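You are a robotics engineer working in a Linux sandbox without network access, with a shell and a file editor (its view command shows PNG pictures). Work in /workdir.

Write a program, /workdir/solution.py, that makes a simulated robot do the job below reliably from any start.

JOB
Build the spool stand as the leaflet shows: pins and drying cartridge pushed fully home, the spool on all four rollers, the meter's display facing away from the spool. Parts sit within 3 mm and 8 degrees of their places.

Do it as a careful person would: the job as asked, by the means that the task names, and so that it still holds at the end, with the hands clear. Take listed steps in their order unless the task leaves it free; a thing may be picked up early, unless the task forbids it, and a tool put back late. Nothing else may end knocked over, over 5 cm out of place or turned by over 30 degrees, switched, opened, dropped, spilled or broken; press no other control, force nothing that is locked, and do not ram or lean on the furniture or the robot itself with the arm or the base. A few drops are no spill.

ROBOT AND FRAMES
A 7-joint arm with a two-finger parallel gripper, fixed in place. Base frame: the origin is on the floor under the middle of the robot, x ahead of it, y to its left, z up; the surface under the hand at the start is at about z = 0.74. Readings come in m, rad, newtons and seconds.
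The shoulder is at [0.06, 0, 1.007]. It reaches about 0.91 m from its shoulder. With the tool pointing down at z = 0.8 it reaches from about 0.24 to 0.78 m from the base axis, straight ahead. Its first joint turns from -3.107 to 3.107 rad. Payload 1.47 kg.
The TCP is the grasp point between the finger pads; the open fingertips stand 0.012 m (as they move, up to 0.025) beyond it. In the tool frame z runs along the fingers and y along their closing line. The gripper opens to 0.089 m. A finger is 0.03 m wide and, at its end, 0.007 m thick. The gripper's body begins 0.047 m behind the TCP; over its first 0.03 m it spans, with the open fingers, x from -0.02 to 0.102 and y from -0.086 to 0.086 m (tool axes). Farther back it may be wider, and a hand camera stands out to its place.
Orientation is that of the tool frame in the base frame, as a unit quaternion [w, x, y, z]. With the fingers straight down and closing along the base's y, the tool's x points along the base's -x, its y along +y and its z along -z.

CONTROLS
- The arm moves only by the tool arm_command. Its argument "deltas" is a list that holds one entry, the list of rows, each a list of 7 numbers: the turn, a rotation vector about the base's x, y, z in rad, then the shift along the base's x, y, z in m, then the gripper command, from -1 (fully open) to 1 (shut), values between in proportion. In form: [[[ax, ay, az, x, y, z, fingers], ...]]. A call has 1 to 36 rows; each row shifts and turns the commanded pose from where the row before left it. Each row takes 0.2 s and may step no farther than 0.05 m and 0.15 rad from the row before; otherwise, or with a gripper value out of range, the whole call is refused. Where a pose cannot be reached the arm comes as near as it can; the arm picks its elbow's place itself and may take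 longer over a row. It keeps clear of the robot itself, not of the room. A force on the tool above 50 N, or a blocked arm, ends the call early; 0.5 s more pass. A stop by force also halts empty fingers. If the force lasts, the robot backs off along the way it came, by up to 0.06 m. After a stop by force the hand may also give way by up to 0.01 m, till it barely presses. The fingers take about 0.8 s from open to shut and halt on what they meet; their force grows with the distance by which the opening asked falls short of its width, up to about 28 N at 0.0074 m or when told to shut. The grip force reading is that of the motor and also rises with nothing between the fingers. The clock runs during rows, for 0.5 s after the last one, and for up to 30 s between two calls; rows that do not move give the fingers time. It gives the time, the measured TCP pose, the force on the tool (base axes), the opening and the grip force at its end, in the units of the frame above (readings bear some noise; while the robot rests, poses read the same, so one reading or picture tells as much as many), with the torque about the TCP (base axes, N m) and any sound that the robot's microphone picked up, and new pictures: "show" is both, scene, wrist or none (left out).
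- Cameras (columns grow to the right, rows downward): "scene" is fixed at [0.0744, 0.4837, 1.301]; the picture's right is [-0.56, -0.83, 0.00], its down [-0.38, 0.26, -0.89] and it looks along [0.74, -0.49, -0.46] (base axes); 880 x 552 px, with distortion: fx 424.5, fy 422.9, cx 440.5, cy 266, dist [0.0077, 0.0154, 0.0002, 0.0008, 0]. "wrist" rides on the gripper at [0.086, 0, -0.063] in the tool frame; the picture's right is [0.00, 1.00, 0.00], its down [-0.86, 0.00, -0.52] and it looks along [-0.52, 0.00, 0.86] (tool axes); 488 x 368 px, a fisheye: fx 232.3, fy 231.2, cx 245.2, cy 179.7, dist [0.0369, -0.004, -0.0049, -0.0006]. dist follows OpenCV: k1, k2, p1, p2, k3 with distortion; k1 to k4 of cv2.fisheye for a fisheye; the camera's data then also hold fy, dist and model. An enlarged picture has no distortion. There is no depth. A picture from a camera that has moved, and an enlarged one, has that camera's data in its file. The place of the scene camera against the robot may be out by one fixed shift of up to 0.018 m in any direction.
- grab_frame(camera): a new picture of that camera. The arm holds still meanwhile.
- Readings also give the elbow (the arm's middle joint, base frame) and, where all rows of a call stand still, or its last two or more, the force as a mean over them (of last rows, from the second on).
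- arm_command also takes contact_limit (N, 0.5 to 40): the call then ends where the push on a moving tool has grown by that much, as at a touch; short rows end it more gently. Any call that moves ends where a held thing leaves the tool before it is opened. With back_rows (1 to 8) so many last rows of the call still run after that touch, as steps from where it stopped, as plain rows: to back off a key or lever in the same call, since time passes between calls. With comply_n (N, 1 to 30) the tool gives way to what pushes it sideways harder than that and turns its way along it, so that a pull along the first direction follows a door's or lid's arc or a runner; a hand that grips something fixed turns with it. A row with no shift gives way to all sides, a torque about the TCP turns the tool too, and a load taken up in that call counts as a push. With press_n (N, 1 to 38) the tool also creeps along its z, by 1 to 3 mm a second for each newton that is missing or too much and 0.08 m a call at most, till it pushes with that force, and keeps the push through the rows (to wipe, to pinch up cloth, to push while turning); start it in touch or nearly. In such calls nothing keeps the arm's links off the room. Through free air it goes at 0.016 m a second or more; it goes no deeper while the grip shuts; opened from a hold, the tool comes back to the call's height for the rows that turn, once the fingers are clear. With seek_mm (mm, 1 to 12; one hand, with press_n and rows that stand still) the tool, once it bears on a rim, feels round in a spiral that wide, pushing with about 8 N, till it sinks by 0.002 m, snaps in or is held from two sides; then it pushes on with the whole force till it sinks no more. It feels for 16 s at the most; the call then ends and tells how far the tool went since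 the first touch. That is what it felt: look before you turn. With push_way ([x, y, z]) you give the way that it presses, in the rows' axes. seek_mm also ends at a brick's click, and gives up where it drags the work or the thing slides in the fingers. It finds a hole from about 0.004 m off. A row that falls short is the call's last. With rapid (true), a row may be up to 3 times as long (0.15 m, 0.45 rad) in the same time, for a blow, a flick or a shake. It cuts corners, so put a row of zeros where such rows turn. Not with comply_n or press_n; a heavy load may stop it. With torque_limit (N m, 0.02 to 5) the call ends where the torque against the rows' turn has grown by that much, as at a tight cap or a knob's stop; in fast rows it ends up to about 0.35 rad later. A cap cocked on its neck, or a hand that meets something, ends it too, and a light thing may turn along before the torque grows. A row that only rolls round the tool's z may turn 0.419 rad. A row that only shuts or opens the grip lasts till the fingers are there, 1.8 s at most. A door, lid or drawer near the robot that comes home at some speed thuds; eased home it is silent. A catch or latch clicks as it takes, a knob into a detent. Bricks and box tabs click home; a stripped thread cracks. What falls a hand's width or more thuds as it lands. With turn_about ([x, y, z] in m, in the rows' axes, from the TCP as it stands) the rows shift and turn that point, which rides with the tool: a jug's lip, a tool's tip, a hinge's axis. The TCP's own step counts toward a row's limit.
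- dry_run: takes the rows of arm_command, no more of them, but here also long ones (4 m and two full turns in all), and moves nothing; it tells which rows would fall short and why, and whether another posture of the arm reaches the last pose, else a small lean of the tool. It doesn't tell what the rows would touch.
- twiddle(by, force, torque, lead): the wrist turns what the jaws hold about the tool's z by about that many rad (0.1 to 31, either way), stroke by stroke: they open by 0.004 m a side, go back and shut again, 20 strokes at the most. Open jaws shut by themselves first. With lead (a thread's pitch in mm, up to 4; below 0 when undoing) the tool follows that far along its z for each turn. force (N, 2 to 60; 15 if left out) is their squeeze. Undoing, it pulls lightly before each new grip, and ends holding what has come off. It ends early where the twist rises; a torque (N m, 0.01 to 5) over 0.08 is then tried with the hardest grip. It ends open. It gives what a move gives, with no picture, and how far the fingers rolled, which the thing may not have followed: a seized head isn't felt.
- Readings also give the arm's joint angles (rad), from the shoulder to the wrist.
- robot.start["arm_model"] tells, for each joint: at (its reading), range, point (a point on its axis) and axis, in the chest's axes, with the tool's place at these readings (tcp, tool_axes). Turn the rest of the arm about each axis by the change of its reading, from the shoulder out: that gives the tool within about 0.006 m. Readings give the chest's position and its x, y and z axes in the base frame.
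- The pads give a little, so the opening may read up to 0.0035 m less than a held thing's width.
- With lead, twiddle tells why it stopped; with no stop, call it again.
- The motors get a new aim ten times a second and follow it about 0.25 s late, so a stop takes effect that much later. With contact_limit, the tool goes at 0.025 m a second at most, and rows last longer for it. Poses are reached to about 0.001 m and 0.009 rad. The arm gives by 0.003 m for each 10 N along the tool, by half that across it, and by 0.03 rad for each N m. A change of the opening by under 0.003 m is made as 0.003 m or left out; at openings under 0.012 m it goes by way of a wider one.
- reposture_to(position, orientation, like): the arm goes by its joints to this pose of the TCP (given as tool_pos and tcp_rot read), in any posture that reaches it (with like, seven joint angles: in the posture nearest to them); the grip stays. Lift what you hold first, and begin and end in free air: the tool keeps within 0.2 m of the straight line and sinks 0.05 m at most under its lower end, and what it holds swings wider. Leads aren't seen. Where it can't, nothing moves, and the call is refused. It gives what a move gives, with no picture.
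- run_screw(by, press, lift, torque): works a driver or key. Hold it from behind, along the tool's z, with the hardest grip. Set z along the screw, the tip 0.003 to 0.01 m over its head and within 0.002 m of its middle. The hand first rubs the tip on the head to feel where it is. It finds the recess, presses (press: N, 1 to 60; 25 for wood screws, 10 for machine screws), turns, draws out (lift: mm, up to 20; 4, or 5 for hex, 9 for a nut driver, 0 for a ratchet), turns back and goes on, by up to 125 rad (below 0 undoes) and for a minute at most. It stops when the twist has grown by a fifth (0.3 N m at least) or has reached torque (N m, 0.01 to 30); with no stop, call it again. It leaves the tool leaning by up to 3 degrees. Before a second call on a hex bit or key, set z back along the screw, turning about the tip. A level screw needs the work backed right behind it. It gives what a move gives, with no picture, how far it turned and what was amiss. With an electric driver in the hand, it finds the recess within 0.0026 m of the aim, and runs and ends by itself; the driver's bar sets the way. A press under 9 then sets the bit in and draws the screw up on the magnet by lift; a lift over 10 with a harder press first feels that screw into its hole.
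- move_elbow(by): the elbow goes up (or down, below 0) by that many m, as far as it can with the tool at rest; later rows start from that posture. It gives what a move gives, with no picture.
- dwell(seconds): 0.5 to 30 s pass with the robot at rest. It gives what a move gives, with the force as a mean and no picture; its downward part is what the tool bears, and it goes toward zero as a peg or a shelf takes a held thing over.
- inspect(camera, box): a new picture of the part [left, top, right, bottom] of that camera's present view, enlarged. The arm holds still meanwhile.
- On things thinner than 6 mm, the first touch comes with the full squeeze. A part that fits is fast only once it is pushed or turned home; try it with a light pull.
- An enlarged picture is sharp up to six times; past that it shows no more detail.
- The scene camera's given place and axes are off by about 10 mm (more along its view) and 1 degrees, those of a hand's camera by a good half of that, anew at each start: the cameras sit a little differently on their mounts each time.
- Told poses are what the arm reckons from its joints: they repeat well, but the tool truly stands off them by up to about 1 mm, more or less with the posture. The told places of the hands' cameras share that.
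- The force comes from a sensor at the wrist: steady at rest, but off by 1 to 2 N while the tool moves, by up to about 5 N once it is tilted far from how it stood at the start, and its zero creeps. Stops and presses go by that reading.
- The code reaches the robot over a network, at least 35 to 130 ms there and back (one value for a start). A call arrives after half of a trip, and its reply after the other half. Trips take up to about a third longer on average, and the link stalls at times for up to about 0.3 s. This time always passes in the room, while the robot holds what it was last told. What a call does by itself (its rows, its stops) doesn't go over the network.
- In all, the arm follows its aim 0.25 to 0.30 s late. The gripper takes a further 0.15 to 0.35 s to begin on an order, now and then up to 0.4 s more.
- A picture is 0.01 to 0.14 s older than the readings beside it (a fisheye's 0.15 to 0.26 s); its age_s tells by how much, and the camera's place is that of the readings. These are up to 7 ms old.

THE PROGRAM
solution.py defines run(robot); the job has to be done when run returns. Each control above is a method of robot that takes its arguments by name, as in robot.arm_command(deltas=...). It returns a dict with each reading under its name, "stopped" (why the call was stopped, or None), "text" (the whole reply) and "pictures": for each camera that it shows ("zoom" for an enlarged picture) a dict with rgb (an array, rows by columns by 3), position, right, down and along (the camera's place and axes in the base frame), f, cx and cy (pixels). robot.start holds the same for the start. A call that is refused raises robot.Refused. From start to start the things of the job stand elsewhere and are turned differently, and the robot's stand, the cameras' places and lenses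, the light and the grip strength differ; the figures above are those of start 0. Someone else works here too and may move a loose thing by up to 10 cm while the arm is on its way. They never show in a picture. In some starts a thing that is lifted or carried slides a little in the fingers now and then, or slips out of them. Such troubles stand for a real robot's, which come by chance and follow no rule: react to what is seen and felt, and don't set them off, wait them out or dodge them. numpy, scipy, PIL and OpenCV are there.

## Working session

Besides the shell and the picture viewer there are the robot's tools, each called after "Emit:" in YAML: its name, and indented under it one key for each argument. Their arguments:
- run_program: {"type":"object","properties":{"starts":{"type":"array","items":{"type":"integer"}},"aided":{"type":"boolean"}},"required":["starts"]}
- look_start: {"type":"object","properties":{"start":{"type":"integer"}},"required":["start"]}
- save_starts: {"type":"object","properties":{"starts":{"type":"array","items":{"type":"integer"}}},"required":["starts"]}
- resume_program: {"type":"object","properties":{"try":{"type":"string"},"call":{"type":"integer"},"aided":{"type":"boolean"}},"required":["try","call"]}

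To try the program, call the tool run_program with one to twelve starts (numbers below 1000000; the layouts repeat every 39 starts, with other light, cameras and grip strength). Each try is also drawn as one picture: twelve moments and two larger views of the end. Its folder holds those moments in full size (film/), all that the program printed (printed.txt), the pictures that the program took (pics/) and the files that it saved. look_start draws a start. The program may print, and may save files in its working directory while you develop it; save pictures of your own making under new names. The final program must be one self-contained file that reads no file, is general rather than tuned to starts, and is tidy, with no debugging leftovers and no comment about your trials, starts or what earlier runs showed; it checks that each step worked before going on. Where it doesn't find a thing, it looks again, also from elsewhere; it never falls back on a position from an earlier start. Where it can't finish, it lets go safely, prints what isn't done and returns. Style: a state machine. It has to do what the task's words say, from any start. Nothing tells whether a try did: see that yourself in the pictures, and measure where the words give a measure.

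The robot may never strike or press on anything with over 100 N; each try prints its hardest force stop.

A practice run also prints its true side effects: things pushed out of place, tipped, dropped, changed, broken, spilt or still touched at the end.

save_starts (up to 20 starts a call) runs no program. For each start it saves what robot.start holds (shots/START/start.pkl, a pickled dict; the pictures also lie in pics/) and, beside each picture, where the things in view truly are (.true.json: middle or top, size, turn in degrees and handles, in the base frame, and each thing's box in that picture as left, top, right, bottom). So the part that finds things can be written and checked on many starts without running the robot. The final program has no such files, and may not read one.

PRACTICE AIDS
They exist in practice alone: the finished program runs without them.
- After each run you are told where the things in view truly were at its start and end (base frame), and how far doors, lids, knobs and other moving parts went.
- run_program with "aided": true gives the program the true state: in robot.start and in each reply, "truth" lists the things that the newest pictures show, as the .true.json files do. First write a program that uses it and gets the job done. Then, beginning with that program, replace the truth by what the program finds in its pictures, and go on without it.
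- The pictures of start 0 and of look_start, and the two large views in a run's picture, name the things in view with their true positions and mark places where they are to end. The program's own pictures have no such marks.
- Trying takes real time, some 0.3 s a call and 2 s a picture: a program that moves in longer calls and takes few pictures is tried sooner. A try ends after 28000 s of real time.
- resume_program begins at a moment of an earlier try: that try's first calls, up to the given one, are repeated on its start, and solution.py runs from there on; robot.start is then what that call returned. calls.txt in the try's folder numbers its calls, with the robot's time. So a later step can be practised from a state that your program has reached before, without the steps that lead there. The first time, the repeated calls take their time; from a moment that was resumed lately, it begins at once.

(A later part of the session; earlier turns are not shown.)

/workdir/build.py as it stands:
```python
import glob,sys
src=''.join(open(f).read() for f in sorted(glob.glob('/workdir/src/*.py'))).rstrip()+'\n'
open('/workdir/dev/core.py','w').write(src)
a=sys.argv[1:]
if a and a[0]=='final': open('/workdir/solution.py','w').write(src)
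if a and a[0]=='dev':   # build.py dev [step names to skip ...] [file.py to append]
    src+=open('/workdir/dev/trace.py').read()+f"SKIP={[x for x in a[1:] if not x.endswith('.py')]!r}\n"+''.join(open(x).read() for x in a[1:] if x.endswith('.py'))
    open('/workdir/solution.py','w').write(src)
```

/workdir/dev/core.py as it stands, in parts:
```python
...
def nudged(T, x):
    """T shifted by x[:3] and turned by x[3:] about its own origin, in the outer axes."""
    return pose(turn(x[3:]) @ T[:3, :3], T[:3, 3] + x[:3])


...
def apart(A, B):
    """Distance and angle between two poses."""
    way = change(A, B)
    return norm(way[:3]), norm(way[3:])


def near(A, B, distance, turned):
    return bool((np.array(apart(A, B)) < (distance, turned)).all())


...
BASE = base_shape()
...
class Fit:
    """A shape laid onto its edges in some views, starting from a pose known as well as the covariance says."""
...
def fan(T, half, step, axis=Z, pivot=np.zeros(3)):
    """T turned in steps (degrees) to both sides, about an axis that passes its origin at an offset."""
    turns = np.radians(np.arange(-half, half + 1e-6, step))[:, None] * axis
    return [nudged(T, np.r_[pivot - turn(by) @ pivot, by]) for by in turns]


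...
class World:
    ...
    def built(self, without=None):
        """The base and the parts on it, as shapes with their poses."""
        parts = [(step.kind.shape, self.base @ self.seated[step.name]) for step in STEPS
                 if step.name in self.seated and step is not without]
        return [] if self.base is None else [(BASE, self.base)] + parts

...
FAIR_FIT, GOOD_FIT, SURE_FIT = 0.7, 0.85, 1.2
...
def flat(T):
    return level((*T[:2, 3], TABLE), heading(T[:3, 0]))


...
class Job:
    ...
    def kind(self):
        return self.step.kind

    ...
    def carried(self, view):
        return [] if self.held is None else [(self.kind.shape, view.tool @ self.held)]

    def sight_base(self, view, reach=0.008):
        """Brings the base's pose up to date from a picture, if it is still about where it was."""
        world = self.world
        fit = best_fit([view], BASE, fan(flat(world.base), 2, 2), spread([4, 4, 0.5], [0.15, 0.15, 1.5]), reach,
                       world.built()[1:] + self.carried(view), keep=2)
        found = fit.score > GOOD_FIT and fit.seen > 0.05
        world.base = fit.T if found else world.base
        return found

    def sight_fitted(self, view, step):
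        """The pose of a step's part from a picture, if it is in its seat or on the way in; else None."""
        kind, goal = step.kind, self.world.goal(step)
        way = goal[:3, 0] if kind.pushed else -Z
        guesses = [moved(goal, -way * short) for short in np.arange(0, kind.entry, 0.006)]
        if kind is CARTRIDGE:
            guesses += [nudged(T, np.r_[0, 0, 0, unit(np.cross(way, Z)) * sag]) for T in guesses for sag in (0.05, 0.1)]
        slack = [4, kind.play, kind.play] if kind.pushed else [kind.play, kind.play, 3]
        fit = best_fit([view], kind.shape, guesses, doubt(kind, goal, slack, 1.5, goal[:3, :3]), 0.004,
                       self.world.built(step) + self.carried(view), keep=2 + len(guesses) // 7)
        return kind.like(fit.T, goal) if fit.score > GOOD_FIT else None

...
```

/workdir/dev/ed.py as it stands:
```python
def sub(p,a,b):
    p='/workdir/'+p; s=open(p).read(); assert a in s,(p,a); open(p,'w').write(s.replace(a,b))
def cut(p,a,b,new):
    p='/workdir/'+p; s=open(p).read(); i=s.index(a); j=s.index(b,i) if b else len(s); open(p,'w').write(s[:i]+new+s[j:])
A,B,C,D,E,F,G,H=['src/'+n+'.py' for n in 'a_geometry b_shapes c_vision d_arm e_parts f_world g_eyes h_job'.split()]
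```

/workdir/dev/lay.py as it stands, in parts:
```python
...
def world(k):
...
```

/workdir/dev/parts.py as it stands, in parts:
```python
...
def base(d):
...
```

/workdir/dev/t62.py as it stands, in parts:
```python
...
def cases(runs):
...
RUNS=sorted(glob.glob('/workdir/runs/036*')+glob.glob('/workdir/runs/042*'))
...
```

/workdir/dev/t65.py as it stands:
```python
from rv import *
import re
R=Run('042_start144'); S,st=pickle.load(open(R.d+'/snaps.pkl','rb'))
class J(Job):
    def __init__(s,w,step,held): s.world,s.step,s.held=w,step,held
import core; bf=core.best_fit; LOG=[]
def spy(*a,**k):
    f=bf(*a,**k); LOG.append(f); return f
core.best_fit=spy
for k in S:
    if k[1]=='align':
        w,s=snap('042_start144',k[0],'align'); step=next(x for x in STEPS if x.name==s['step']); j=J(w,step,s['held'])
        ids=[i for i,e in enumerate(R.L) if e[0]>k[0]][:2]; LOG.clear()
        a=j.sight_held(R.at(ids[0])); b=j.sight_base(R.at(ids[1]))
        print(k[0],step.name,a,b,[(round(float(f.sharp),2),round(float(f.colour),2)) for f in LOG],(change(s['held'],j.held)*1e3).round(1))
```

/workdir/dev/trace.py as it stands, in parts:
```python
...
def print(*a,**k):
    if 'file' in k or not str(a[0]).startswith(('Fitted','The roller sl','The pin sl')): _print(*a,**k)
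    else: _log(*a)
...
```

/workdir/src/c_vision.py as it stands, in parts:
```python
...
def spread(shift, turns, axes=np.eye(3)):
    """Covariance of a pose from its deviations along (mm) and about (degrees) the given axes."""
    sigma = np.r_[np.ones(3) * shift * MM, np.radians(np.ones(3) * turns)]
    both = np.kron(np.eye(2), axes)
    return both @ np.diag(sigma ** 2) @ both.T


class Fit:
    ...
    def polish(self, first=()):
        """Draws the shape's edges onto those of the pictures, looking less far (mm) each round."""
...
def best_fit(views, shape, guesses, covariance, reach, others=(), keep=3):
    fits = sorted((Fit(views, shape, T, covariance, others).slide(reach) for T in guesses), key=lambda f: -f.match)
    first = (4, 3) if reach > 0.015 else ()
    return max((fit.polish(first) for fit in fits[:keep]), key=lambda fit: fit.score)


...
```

View /workdir/dev/a.png

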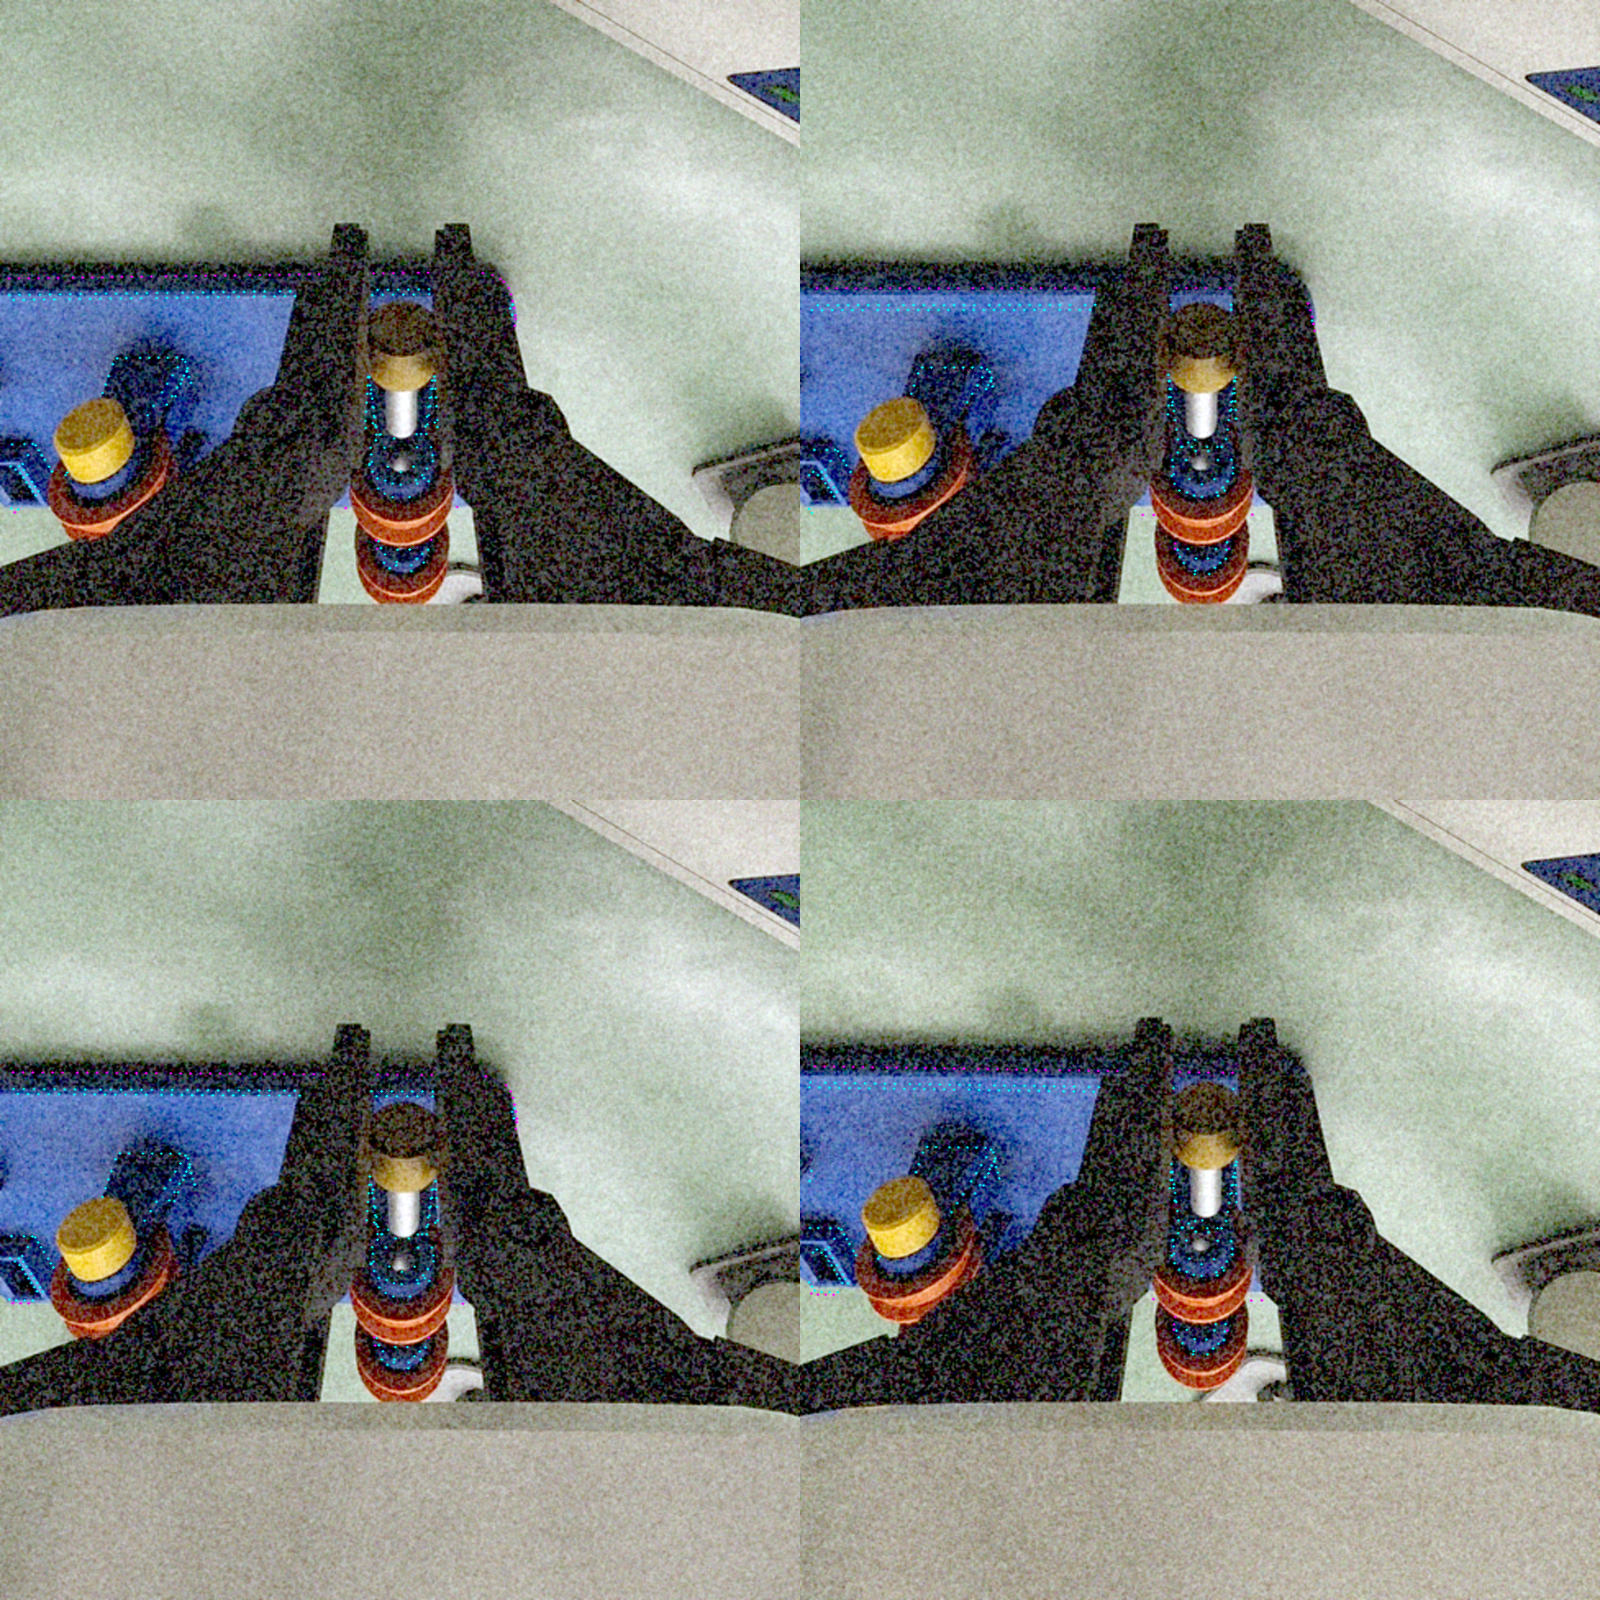

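```bash
cd /workdir; cat > dev/e1.py <<'E'
from ed import *
cut(H,'    def sight_base','    def sight_fitted','''    def sight_base(self, view, reach=0.008):
        """Brings the base's pose up to date from a picture, if it is still about where it was."""
        T, slack = flat(self.world.base), spread([4, 4, 0.5], [0.15, 0.15, 1.5])
        others = self.world.built()[1:] + self.carried(view)
        fit = best_fit([view], BASE, fan(T, 2, 2), slack, reach, others, keep=2)
        if fit.score < SURE_FIT:
            fit = max(fit, Fit([view], BASE, T, slack, others).polish(), key=lambda fit: fit.sharp)
        unmoved = near(fit.T, T, 0.0015, 0.01) and fit.sharp > 0.5
        found = fit.seen > 0.05 and fit.score > (FAIR_FIT if unmoved else GOOD_FIT)
        if found:
            self.world.base = fit.T
        return found

''')
E
PYTHONPATH=dev python3 dev/e1.py; python3 build.py; cd dev
cat > t67.py <<'E'
from t62 import *
rng=np.random.default_rng(1); n=0; bad=Counter(); tot=Counter()
for name,step,w,held,views,truth,ok in cases(RUNS[::2]+[r for r in RUNS if '042_start144' in r]):
    if step.kind.name not in('pin','roller') or rng.random()<.5: continue
    j=J(w,step,held); j.sight_base(views[2]); B=w.base
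    for dist in (.005,.012,.03,.07):
        a=rng.uniform(0,6.28); w.base=nudged(B,np.r_[dist*math.cos(a),dist*math.sin(a),0,0,0,rng.normal(0,dist)])
        f=j.sight_base(views[2]); wrong=f and apart(w.base@step.seat,B@step.seat)[0]>.002
        tot[dist]+=1; bad[dist,'wrong' if wrong else 'found' if f else 'lost']+=1
print(sorted(bad.items()))
E
(python3 t65.py > o1.txt 2>&1 &  python3 t67.py > o2.txt 2>&1; wait); tail -8 o1.txt; cat o2.txt
```

```text
421 pin 2 True True [(0.96, 0.34), (0.75, 0.95)] [-0.1 -0.   0.1 -0.  -0.3 -1.7]
455 pin 3 True True [(0.95, 0.64), (0.51, 0.54)] [-0.1 -0.   0.   0.  -1.1  0.9]
470 pin 3 True True [(0.93, 0.65), (0.39, 0.71)] [-0.2  0.  -0.2 -0.  11.  -0.1]
483 pin 3 True True [(0.96, 0.7), (0.6, 0.32)] [-0.1  0.   0.1  0.   2.4  0.9]
499 pin 3 True True [(0.88, 0.73), (0.58, 0.47)] [-0.1 -0.   0.2 -0.   1.  -0.1]
645 pin 3 True True [(0.96, 0.72), (0.37, 0.54)] [-0.2 -0.   0.1  0.  -0.7 -0.2]
662 pin 3 True True [(0.89, 0.73), (0.6, 0.43)] [-0.1 -0.   0.9 -0.   1.9  0.1]
678 pin 3 True True [(0.69, 0.69), (0.94, 0.74), (0.48, 0.54)] [-2.8  0.   1.8 -0.1 35.4 -2.8]
[((0.005, 'found'), 54), ((0.012, 'found'), 24), ((0.012, 'lost'), 9), ((0.012, 'wrong'), 21), ((0.03, 'lost'), 47), ((0.03, 'wrong'), 7), ((0.07, 'lost'), 49), ((0.07, 'wrong'), 5)]
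```

```bash
cd /workdir; ls; wc -l src/*.py
```

```text
build.py
dev
pics
runs
shots
solution.py
src
start0
   112 src/a_geometry.py
   208 src/b_shapes.py
   313 src/c_vision.py
   162 src/d_arm.py
   130 src/e_parts.py
   354 src/f_world.py
   196 src/g_eyes.py
   532 src/h_job.py
  2007 total
```

```bash
cd /workdir; cat src/h_job.py
```

```text
# ---------------------------------------------------------------- the job

class Job:
    """A state machine: each state is a method that returns the next one."""

    def __init__(self, robot):
        self.arm = Arm(robot)
        self.eyes = Eyes(self.arm)
        self.world = World(self.arm.chain)
        self.step = self.thing = self.grip = self.target = self.held = self.short = None
        self.tries, self.attempts, self.surveyed = Counter(), 0, False

    def run(self):
        state = self.locate
        while state:
            state = self.perform(state)

    def perform(self, state):
        try:
            return state()
        except self.arm.robot.Refused as refusal:
            print(f"The robot refused a call: {refusal}")
            self.arm.aim = self.arm.tool
            if not self.again("refusal", 3):
                return self.report
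            return self.locate if self.world.table is None else self.survey

    def again(self, what, most):
        """Counts an attempt at something within the present step; tells whether it is still allowed."""
        key = (what, self.step and self.step.name)
        self.tries[key] += 1
        return self.tries[key] <= most

    @property
    def kind(self):
        return self.step.kind

    @property
    def way(self):
        """The direction in which the present part goes into its seat."""
        return self.world.goal(self.step)[:3, 0] if self.kind.pushed else -Z

    # ------------------------------------------------------------ moving and looking

    def travel(self, goal, low=False):
        arm, world = self.arm, self.world
        if goal is None or arm.chain.solve(goal, spare=0.02) is None:
            return False
        if arm.tangled(self.held is not None) and world.base is not None and self.again("untangle", 3):
            arm.rise(world.base[:3, 3])
        roll, trip = arm.joints[6], (arm.aim, goal, arm.opening, self.held is not None and (self.kind.shape, self.held))
        path = low and world.low_route(*trip, roll) or world.route(*trip, roll) or world.detour(*trip)
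        if path is None:
            return False
        arrived = arm.move(*path[:-1])
        if not arrived and not arm.reading["stopped"]:
            arm.unwind(max(0, abs(arm.joints[6]) - 2.5))
            arm.shift(math.copysign(0.03, 0.45 - norm(arm.aim[:2, 3])) * outward(arm.aim[:3, 3]), contact_limit=4)
        arm.raise_elbow()
        if not near(arm.tool, arm.aim, 0.0018, 0.03):
            arm.aim = arm.tool
        return arrived and (near(arm.aim, goal, MM, 0.001) or arm.move(goal, contact_limit=8))

    def face(self, point, distance, yaws=np.arange(-2.8, 2.9, 0.4), suits=lambda eye: True):
        """Aims the camera at a point, from a side (yaws count from straight out) with a free line of sight."""
        poses = [viewpoint(point, heading(point) + yaw, tilt, distance) for yaw in yaws for tilt in (0, 0.26, 0.52, 0.78)]
        poses = [T for T in poses if suits(eye := apply(T, MOUNT[:3, 3])) and not self.world.hides(point, eye)]
        return self.travel(self.world.cheapest(poses, self.arm.opening, lambda T: np.zeros(3))[0])

    def overviews(self, middle, turns):
        """Pictures of the table from high up, round about a point."""
        views = []
        radius = norm(middle[:2])
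        lean = math.atan((radius - max(0.47, radius - 0.14)) / 0.46)
        for yaw in np.clip(heading(middle) + np.array(turns), -1.5, 1.5):
            point = np.array([radius * math.cos(yaw), radius * math.sin(yaw), TABLE])
            if self.travel(viewpoint(point, yaw, 0.54 + lean, 0.46 / math.cos(lean))):
                views.append(self.eyes.frame())
        return views

    def carried(self, view):
        return [] if self.held is None else [(self.kind.shape, view.tool @ self.held)]

    def sight_base(self, view, reach=0.008):
        """Brings the base's pose up to date from a picture, if it is still about where it was."""
        T, slack = flat(self.world.base), spread([4, 4, 0.5], [0.15, 0.15, 1.5])
        others = self.world.built()[1:] + self.carried(view)
        fit = best_fit([view], BASE, fan(T, 2, 2), slack, reach, others, keep=2)
        if fit.score < SURE_FIT:
            fit = max(fit, Fit([view], BASE, T, slack, others).polish(), key=lambda fit: fit.sharp)
        unmoved = near(fit.T, T, 0.0015, 0.01) and fit.sharp > 0.5
        found = fit.seen > 0.05 and fit.score > (FAIR_FIT if unmoved else GOOD_FIT)
        if found:
            self.world.base = fit.T
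        return found

    def sight_fitted(self, view, step):
        """The pose of a step's part from a picture, if it is in its seat or on the way in; else None."""
        kind, goal = step.kind, self.world.goal(step)
        way = goal[:3, 0] if kind.pushed else -Z
        guesses = [moved(goal, -way * short) for short in np.arange(0, kind.entry, 0.006)]
        if kind is CARTRIDGE:
            guesses += [nudged(T, np.r_[0, 0, 0, unit(np.cross(way, Z)) * sag]) for T in guesses for sag in (0.05, 0.1)]
        slack = [4, kind.play, kind.play] if kind.pushed else [kind.play, kind.play, 3]
        fit = best_fit([view], kind.shape, guesses, doubt(kind, goal, slack, 1.5, goal[:3, :3]), 0.004,
                       self.world.built(step) + self.carried(view), keep=2 + len(guesses) // 7)
        return kind.like(fit.T, goal) if fit.score > GOOD_FIT else None

    def sight_held(self, view):
        """Brings the held part's pose in the hand up to date from a picture; tells whether it is about where it was."""
        kind, T, axes = self.kind, view.tool @ self.held, view.tool[:3, :3]
        others = self.world.built()
        fit = best_fit([view], kind.shape, [T], doubt(kind, T, [0.7, 0.3, 1.2], [0.7, 1, 0.7], axes), 0.002, others)
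        loose = doubt(kind, T, [6, 0.5, 6], [1.5, 8, 1.5], axes)
        sunk = [moved(T, axes[:, 2] * by) for by in np.arange(0, 0.55 * kind.shape.radius, 0.006)]
        for starts, half, step, reach in (([T], 4, 2, 0.004), (sunk, 48, 6, 0.02)):
            if fit.sharp < 0.8:
                guesses = [guess for S in starts for guess in fan(S, half, step, axes[:, 1], (view.tool - S)[:3, 3])]
                slid = best_fit([view], kind.shape, guesses, loose, reach, others, keep=3 + len(starts))
                margin = min(0.15, 0.03 + np.dot(apart(kind.like(slid.T, T), T), [30, 1.1]))
                if slid.sharp > fit.sharp + margin and slid.score > max(fit.score, GOOD_FIT + margin):
                    fit = slid
        if fit.score < FAIR_FIT:
            return False
        self.held = inv(view.tool) @ kind.like(fit.T, T)
        return near(view.tool @ self.held, T, 0.004, 0.09)

    def sight_seat(self, view):
        """Brings up to date what the present part is fitted to: the base, and for the cartridge the spool on it."""
        found = self.sight_base(view)
        if self.kind is CARTRIDGE and (T := self.sight_fitted(view, STEPS[-2])) is not None:
            self.world.seated["spool"] = inv(self.world.base) @ T
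            return True
        return found

    def seat_view(self, wide=False):
        """A picture of the present part and its seat; a wide one, as for the large parts, takes in more of the base."""
        part = self.arm.tool @ self.held if self.held is not None else self.world.goal(self.step)
        ends = part[:3, 3], self.world.goal(self.step)[:3, 3]
        margin = 0.05 if wide or self.kind is SPOOL else 0.035 if self.kind is CARTRIDGE else 0.02
        return self.eyes.zoom(np.mean(ends, axis=0), self.kind.shape.radius + margin + norm(ends[1] - ends[0]) / 2)

    def held_view(self):
        return self.eyes.zoom(apply(self.arm.tool, self.held[:3, 3]), self.kind.shape.radius + 0.02)

    def holding(self):
        return abs(self.arm.opening - self.grip.width) < 0.003 and self.arm.reading["grip_force"] > 4

    def tool_short_of_seat(self, distance):
        """The cartridge is kept high in the bore: rubbing on its floor would tip the spool and jam."""
        goal = self.kind.like(self.world.goal(self.step), self.arm.aim @ self.held)
        return moved(goal @ inv(self.held), Z * 0.0013 * (self.kind is CARTRIDGE) - self.way * distance)

    def layings(self):
        """Ways to lay the held part down; if it has turned just a little in the fingers, it will right itself."""
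        meant = inv(self.grip.T)
        return self.world.layings(self.kind, meant if near(meant, self.held, 0.005, 0.1) else self.held, self.grip.opening)

    def way_left(self):
        """How far the held part still is from its seat, along its way in."""
        return (self.world.goal(self.step)[:3, 3] - apply(self.arm.tool, self.held[:3, 3])) @ self.way

    # ------------------------------------------------------------ states: finding things

    def locate(self):
        """Rises into the working posture and looks for the base."""
        arm, world = self.arm, self.world
        views = [View(p, table_gain(p["rgb"], self.eyes.gain)) for p in arm.robot.start["pictures"].values()]
        patches = [(area, *point) for view in views for point, area in blobs(view, [BLUE], 15) if area > 3000]
        middle = np.array(max(patches)[1:]) if patches else arm.tool[:3, 3]
        middle = np.r_[unit(middle[:2]) * np.clip(norm(middle[:2]), 0.45, 0.7), TABLE]
        arm.rise(middle)
        for yaw in (0, -0.6, 0.6, -1.2, 1.2):
            world.base = find_base(self.overviews(middle, [yaw]), [])
            if world.base is not None:
                return self.calibrate
        return self.give_up

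    def calibrate(self):
        """Views the base from several sides to learn how the camera sits on the hand."""
        middle = self.world.base[:3, 3] + Z * 0.02
        views = [self.eyes.zoom(middle, 0.14) for yaw in (-2, -0.7, 0.7, 2) if self.face(middle, 0.3, [yaw])]
        base = self.eyes.calibrate(views, self.world.base)
        if base is None:
            return self.locate if self.again("calibrate", 3) else self.give_up
        self.world.base = base
        return self.survey

    def survey(self):
        """Looks over the whole table: finds the base again, and every part that is still to be fitted."""
        world = self.world
        if not self.again("survey", 9):
            return self.give_up
        count = 3 + (self.tries["survey", self.step and self.step.name] - 1) % 3
        views = self.overviews(world.base[:3, 3], np.linspace(1, -1, count) * (0.2 * count - 0.1))
        base = find_base(views, self.carried(views[0])) if views else None
        if base is None or (plan := chart(views)).sum() < 1000:
            return self.survey
        if self.held is None:
            world.table, world.bare_spots = map_table(plan)
            if (leaflet := find_leaflet(plan, world.inland)) is not None:
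                world.leaflet = leaflet
        if not near(base, world.base, 0.006, 0.04):
            world.base, middle = base, base[:3, 3] + Z * 0.02
            if self.face(middle, 0.33):
                self.sight_base(self.eyes.zoom(middle, 0.14), 0.02)
        for kind in KINDS:
            self.take_stock(kind, views)
        self.surveyed = True
        if any(self.missing(kind) for kind in KINDS) and self.again("search", 2):
            return self.survey
        return self.choose if self.held is None else self.carry

    def missing(self, kind):
        """How many parts of a kind are neither fitted, nor held, nor known to lie somewhere."""
        wanted = sum(step.kind is kind and step.name not in self.world.seated for step in STEPS)
        known = sum(thing.kind is kind for thing in self.world.loose) + (self.held is not None and self.kind is kind)
        return max(0, wanted - known)

    def take_stock(self, kind, views):
        """Forgets the parts of a kind that are gone from their places, and looks closely at new ones."""
        world = self.world
        screens = [] if world.leaflet is None else [(LEAFLET, world.leaflet)]
        spots = [(point, view) for view in views for point, area in blobs(view, kind.tones, kind.stored.height)
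                 if kind.areas[0] < area < kind.areas[1] and world.inland(point) > -0.02
                 and view.shows(point[None], screens + self.carried(view))[0]]
        close = 0.01 + 0.6 * kind.shape.radius
        world.loose = [thing for thing in world.loose if thing.kind is not kind
                       or any(norm((point - thing.T[:3, 3])[:2]) < close for point, _ in spots)]
        witnesses = [len({view for other, view in spots if norm(other - point) < close}) for point, _ in spots]
        ranks = [(world.unlikely(kind, point), -n, norm(point - view.eye)) for (point, view), n in zip(spots, witnesses)]
        tried, most = [], self.missing(kind) + 4
        for point, view in (spots[n] for n in sorted(range(len(spots)), key=ranks.__getitem__)):
            parts = world.built()[1:] + [(thing.kind.shape, thing.T) for thing in world.loose]
            if (self.missing(kind) and len(tried) < most and all(norm(point - p) > close for p in tried)
                    and view.shows(point[None], parts)[0]):
                tried.append(point)
                self.examine(kind, point)

    def examine(self, kind, point):
        """Looks closely for a part near a point, from a second side too unless it is in its holder, and notes it."""
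        world, views, thing = self.world, [], None

        def suits(eye):
            if thing and kind is METER and facing(views[0].eye, thing.T) < 0.45:
                return facing(eye, thing.T) > 0.48
            return all(angle(eye - point, view.eye - point) > 0.5 for view in views)

        while len(views) < 2 and not (thing and thing.stored) and self.face(point, 0.22 + kind.shape.radius, suits=suits):
            views.append(self.eyes.zoom(point, 0.025 + 1.3 * kind.shape.radius))
            thing = identify(views, kind, point, world.floors(point), world.built() + self.carried(views[-1]))
        if thing and all(apart(thing.T, T)[0] > 0.008 for shape, T in world.solids() if shape is kind.shape):
            thing.front_known = kind is not METER or settle_display(views, thing)
            world.loose.append(thing)

    # ------------------------------------------------------------ states: taking a part

    def choose(self):
        """Takes up the leaflet's next step, and picks the part and the grip for it."""
        world = self.world
        self.step = next((step for step in STEPS if step.name not in world.seated), None)
        if self.step is None:
            return self.review if self.again("review", 2) else self.park
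        if self.surveyed:
            return self.draw_base
        goal = world.goal(self.step)
        things = [thing for thing in world.loose if thing.kind is self.kind]
        entered = [thing for thing in things if world.partly_in(self.step, thing.T)]
        if entered and self.kind.pushed:
            world.loose.remove(entered[0])
            return self.check
        plans = [(*world.grasping(thing, goal), thing) for thing in things if thing.front_known]
        if not plans or min(plan[2] for plan in plans) == math.inf:
            world.loose = [thing for thing in world.loose if thing not in things]
            return self.survey
        self.grip, self.target, _, self.thing = min(plans, key=lambda plan: plan[2] + apart(plan[3].T, goal)[0])
        return self.reach

    def draw_base(self):
        """If that eases the work still to do, takes hold of the base and slides it a little."""
        arm, world = self.arm, self.world
        self.surveyed, plan = False, world.drawing()
        if plan is None or not self.again("draw", 2):
            return self.choose
        shift, grip = plan
        arm.set_opening(grip.opening)
        if (self.travel(backed(world.base @ grip.T, STAND_OFF))
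                and self.sight_base(self.eyes.zoom(apply(world.base, grip.T[:3, 3]), 0.1))):
            T = world.base @ grip.T
            if arm.move(backed(T, STAND_OFF - 0.005), T, step=0.015, contact_limit=4):
                arm.squeeze(grip.width)
                arm.shift(shift, step=0.005, contact_limit=15)
                arm.set_opening(grip.opening)
            arm.move(backed(arm.aim, STAND_OFF), step=0.015)
        return self.survey

    def reach(self):
        """Goes to just short of the part and looks at it again."""
        arm, thing = self.arm, self.thing
        arm.set_opening(self.grip.opening)
        if not self.again("reach", 10):
            return self.give_up
        if self.travel(backed(self.target, STAND_OFF)):
            view = self.eyes.zoom(thing.T[:3, 3], 0.012 + 1.2 * thing.kind.shape.radius)
            fit = refit([view], thing, self.world.built(), 0.012)
            if fit.score > GOOD_FIT:
                T = thing.kind.like(fit.T, thing.T)
                stayed = near(T, thing.T, 0.005, 0.08)
                self.target, thing.T = T @ inv(thing.T) @ self.target, T
                return self.grasp if stayed else self.choose
        self.world.loose.remove(thing)
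        return self.survey

    def grasp(self):
        """Closes on the part."""
        arm, thing = self.arm, self.thing
        self.world.loose.remove(thing)
        arm.move(backed(self.target, STAND_OFF - 0.005), self.target, step=0.015, contact_limit=4)
        if apart(arm.tool, self.target)[0] < 0.003:
            arm.squeeze(self.grip.width)
            if self.holding():
                self.held, self.attempts = inv(self.target) @ thing.T, 0
                self.world.empty_holders += thing.holder()
                return self.lift
            arm.set_opening(self.grip.opening)
        arm.move(backed(arm.aim, STAND_OFF), step=0.015)
        return self.survey

    def lift(self):
        """Lifts the part out and sees how it has come to lie in the hand."""
        self.arm.shift(Z * 0.02, step=0.008)
        if self.holding():
            self.sight_held(self.held_view())
        return self.carry

    def lost(self):
        """The part has left the fingers: looks for it."""
        print(f"The {self.kind.name} slipped out of the fingers.")
        self.held = None
        self.arm.set_opening(self.grip.opening)
        self.arm.shift(Z * 0.03)
        return self.survey

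    # ------------------------------------------------------------ states: fitting a part

    def carry(self):
        """Brings the part over its seat, unless it is held too badly for that."""
        kind, world = self.kind, self.world
        if not self.holding():
            return self.lost
        if not self.again("carry", 14):
            return self.give_up
        home = world.placing(kind, world.goal(self.step), self.held, self.grip.opening)[0]
        if home is None or self.attempts >= 4 or abs((self.held - inv(self.grip.T))[0, 3]) > 0.016:
            return self.set_down
        arrived = self.travel(moved(home, -self.way * (kind.entry + HOVER)), low=True)
        return self.lost if not self.holding() else self.align if arrived else self.survey

    def align(self):
        """Sees how the part lies in the hand and where its seat is; holds it just before that and looks once more."""
        self.attempts += 1
        if not self.sight_held(self.held_view()):
            return self.carry
        if not self.sight_seat(self.seat_view(wide=True)):
            return self.survey
        self.arm.move(self.tool_short_of_seat(self.kind.entry + 0.005), step=0.015, contact_limit=5)
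        if self.holding() and self.sight_held(view := self.seat_view()) and self.sight_seat(view):
            return self.slide_in if self.kind.pushed else self.lower_in
        self.arm.shift(-self.way * HOVER)
        return self.carry

    def lower_in(self):
        """Lowers the part into its seat; where it stops on the rim, feels round for the opening."""
        arm, kind = self.arm, self.kind
        arm.move(self.tool_short_of_seat(kind.entry + 0.002), step=0.002)
        for _ in range(2):
            if self.way_left() > 0.0015:
                arm.move(self.tool_short_of_seat(-0.002), step=0.0015, contact_limit=4)
        if self.way_left() > 0.6 * kind.entry and self.holding():
            arm.seek(-Z, 6, 3)
        for force in (4, 12):
            if 0.0015 < self.way_left() < kind.entry - 0.003:
                arm.shift(-Z * (self.way_left() + 0.002 + force * 0.0003), step=0.002, contact_limit=force)
        if not self.holding():
            return self.lost
        view, held = self.seat_view(), self.held
        self.sight_seat(view)
        self.sight_held(view)
        if self.way_left() < 0.0025:
            return self.release
        self.held = held
        arm.shift(Z * (kind.entry + HOVER - self.way_left()), step=0.01)
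        return self.carry

    def slide_in(self):
        """Pushes the part in from the side in stages, watching that what takes it is not pushed away.

        The first push is aimed a hair away from the base's middle, the way the base would yield.
        """
        arm, kind = self.arm, self.kind
        aside = self.world.base[:3, 1] * 0.008 * self.step.seat[1, 3]
        arm.move(moved(self.tool_short_of_seat(kind.entry + 0.002), aside))
        left = kind.entry
        for share in (0.22, 0.38, 0.3, 0.3):
            stage = max(left - share * kind.entry, -0.0005)
            arm.move(moved(self.tool_short_of_seat(stage), aside), step=0.004, contact_limit=6)
            if not self.holding():
                return self.lost
            view = self.seat_view()
            self.sight_seat(view)
            self.sight_held(view)
            left, aside = self.way_left(), 0
            if left < 0.001 or left > stage + 0.003:
                break
        if left < kind.entry / 2:
            return self.release
        arm.shift(-self.way * (kind.entry - left + HOVER), step=0.005)
        return self.carry

    def release(self):
        arm = self.arm
        arm.set_opening(self.grip.opening)
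        self.held = None
        arm.move(backed(arm.aim, 0.015), backed(arm.aim, STAND_OFF), step=0.015)
        return self.check

    def check(self):
        """Looks, from more sides if need be, whether the part sits where it belongs."""
        world, kind, step = self.world, self.kind, self.step
        T = None
        for yaws in (None, (0, -1, 1), (-2, 2)):
            if T is None and (yaws is None or self.face(world.goal(step)[:3, 3], 0.2 + kind.shape.radius, yaws)):
                world.seated[step.name] = inv(world.base) @ world.goal(step)
                view = self.seat_view()
                if self.sight_seat(view):
                    T = self.sight_fitted(view, step)
                del world.seated[step.name]
        if T is None or not self.again("check", 8):
            return self.survey
        goal, thing = world.goal(step), Thing(kind, T)
        if kind is METER and self.face(T[:3, 3], 0.24, suits=lambda eye: facing(eye, T) > 0.48):
            settle_display([self.eyes.zoom(T[:3, 3], 0.05)], thing)
        distance, turned = apart(thing.T, goal)
        self.short = max(0.0, (goal - T)[:3, 3] @ self.way)
        if kind.pushed and world.partly_in(step, T):
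            if self.again("first press", 1) or (self.short > 0.001 and self.again("press", 2)):
                return self.press_home
        if distance < 0.0025 and turned < 0.1:
            world.seated[step.name] = inv(world.base) @ T
            print(f"Fitted: {step.name}, {distance / MM:.1f} mm and {math.degrees(turned):.1f} degrees off.")
        else:
            world.loose.append(thing)
        return self.choose

    def press_home(self):
        """Squeezes the part and what takes it between the fingers, so that nothing else is pushed along."""
        arm, width, short = self.arm, self.kind.squeezes[0].width, self.short
        T, _, opening = self.world.squeezing(self.step, short)

        def stage(left):
            return moved(T, self.way * (short - left) / 2 + Z * (tip_depth(width + left) - tip_depth(opening)))

        arm.set_opening(opening)
        if T is not None and self.travel(backed(T, STAND_OFF)):
            if arm.move(T, step=0.005, contact_limit=4):
                for left in np.arange(short - 0.002, 0, -0.003):
                    arm.move(stage(left))
                    arm.set_opening(width + left + 0.002)
                arm.move(stage(0))
                arm.set_opening(0)
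                arm.set_opening(arm.opening + 0.007)
            arm.move(backed(arm.aim, STAND_OFF), step=0.015)
        return self.check

    def set_down(self):
        """Lays the part on the table in a way that lets it be taken better."""
        world, goal = self.world, self.world.goal(self.step)
        best, least = None, 2 * REGRASP + 1
        for thing, T in itertools.islice(self.layings(), 40):
            if least >= REGRASP and (cost := world.grasping(thing, goal)[2]) < least - 1:
                best, least = T, cost
        return self.survey if best is not None and self.again("set down", 4) and self.lay(best) else self.give_up

    def lay(self, T):
        """Lowers the held part at a tool pose until it touches, and lets go."""
        arm = self.arm
        if not self.travel(moved(T, Z * HOVER), low=True) and self.holding() and norm((arm.tool - T)[:2, 3]) > 0.01:
            return False
        if self.holding():
            arm.shift(-Z * 2 * HOVER, step=0.002, contact_limit=3)
        self.release()
        return True

    # ------------------------------------------------------------ states: ending

    def review(self):
        """Looks at the finished stand from several sides, and takes up again any step whose seat shows no part."""
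        world = self.world
        middle, doubted = apply(world.base, [0, 0, 0.06]), {step.name: False for step in STEPS if step.kind is not ROLLER}
        for yaw in (0, -1, 1, -2, 2, -2.6, 2.6):
            if doubted and self.face(middle, 0.3, [yaw]) and self.sight_base(view := self.eyes.zoom(middle, 0.15)):
                for step in (step for step in STEPS if step.name in doubted):
                    goal, T = world.goal(step), self.sight_fitted(view, step)
                    doubted[step.name] |= Outline(view, step.kind.shape, goal, world.built(step)).seen > 0.2
                    if T is not None and apart(T, goal)[0] < 0.003:
                        del doubted[step.name]
        world.seated = {name: T for name, T in world.seated.items() if not doubted.get(name)}
        return self.choose if any(doubted.values()) else self.park

    def give_up(self):
        """Lays down what the hand still holds: on a bare spot, or else on what lies under the hand."""
        arm = self.arm
        if self.held is not None and not any(self.lay(T) for _, T in itertools.islice(self.layings(), 4)):
            arm.rise(self.world.base[:3, 3])
            if not any(self.lay(T) for _, T in itertools.islice(self.layings(), 8)):
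                arm.shift(Z * (TABLE - arm.aim[2, 3]), step=0.004, contact_limit=3)
                if arm.reading["stopped"]:
                    self.release()
        return self.park

    def park(self):
        """Takes the hand up and away."""
        self.arm.shift(Z * np.clip(1.0 - self.arm.aim[2, 3], 0, 0.15))
        return self.report

    def report(self):
        missing = [step.name for step in STEPS if step.name not in self.world.seated]
        print("Not done: " + ", ".join(missing) + "." if missing else "The spool stand is built.")


def run(robot):
    Job(robot).run()
```

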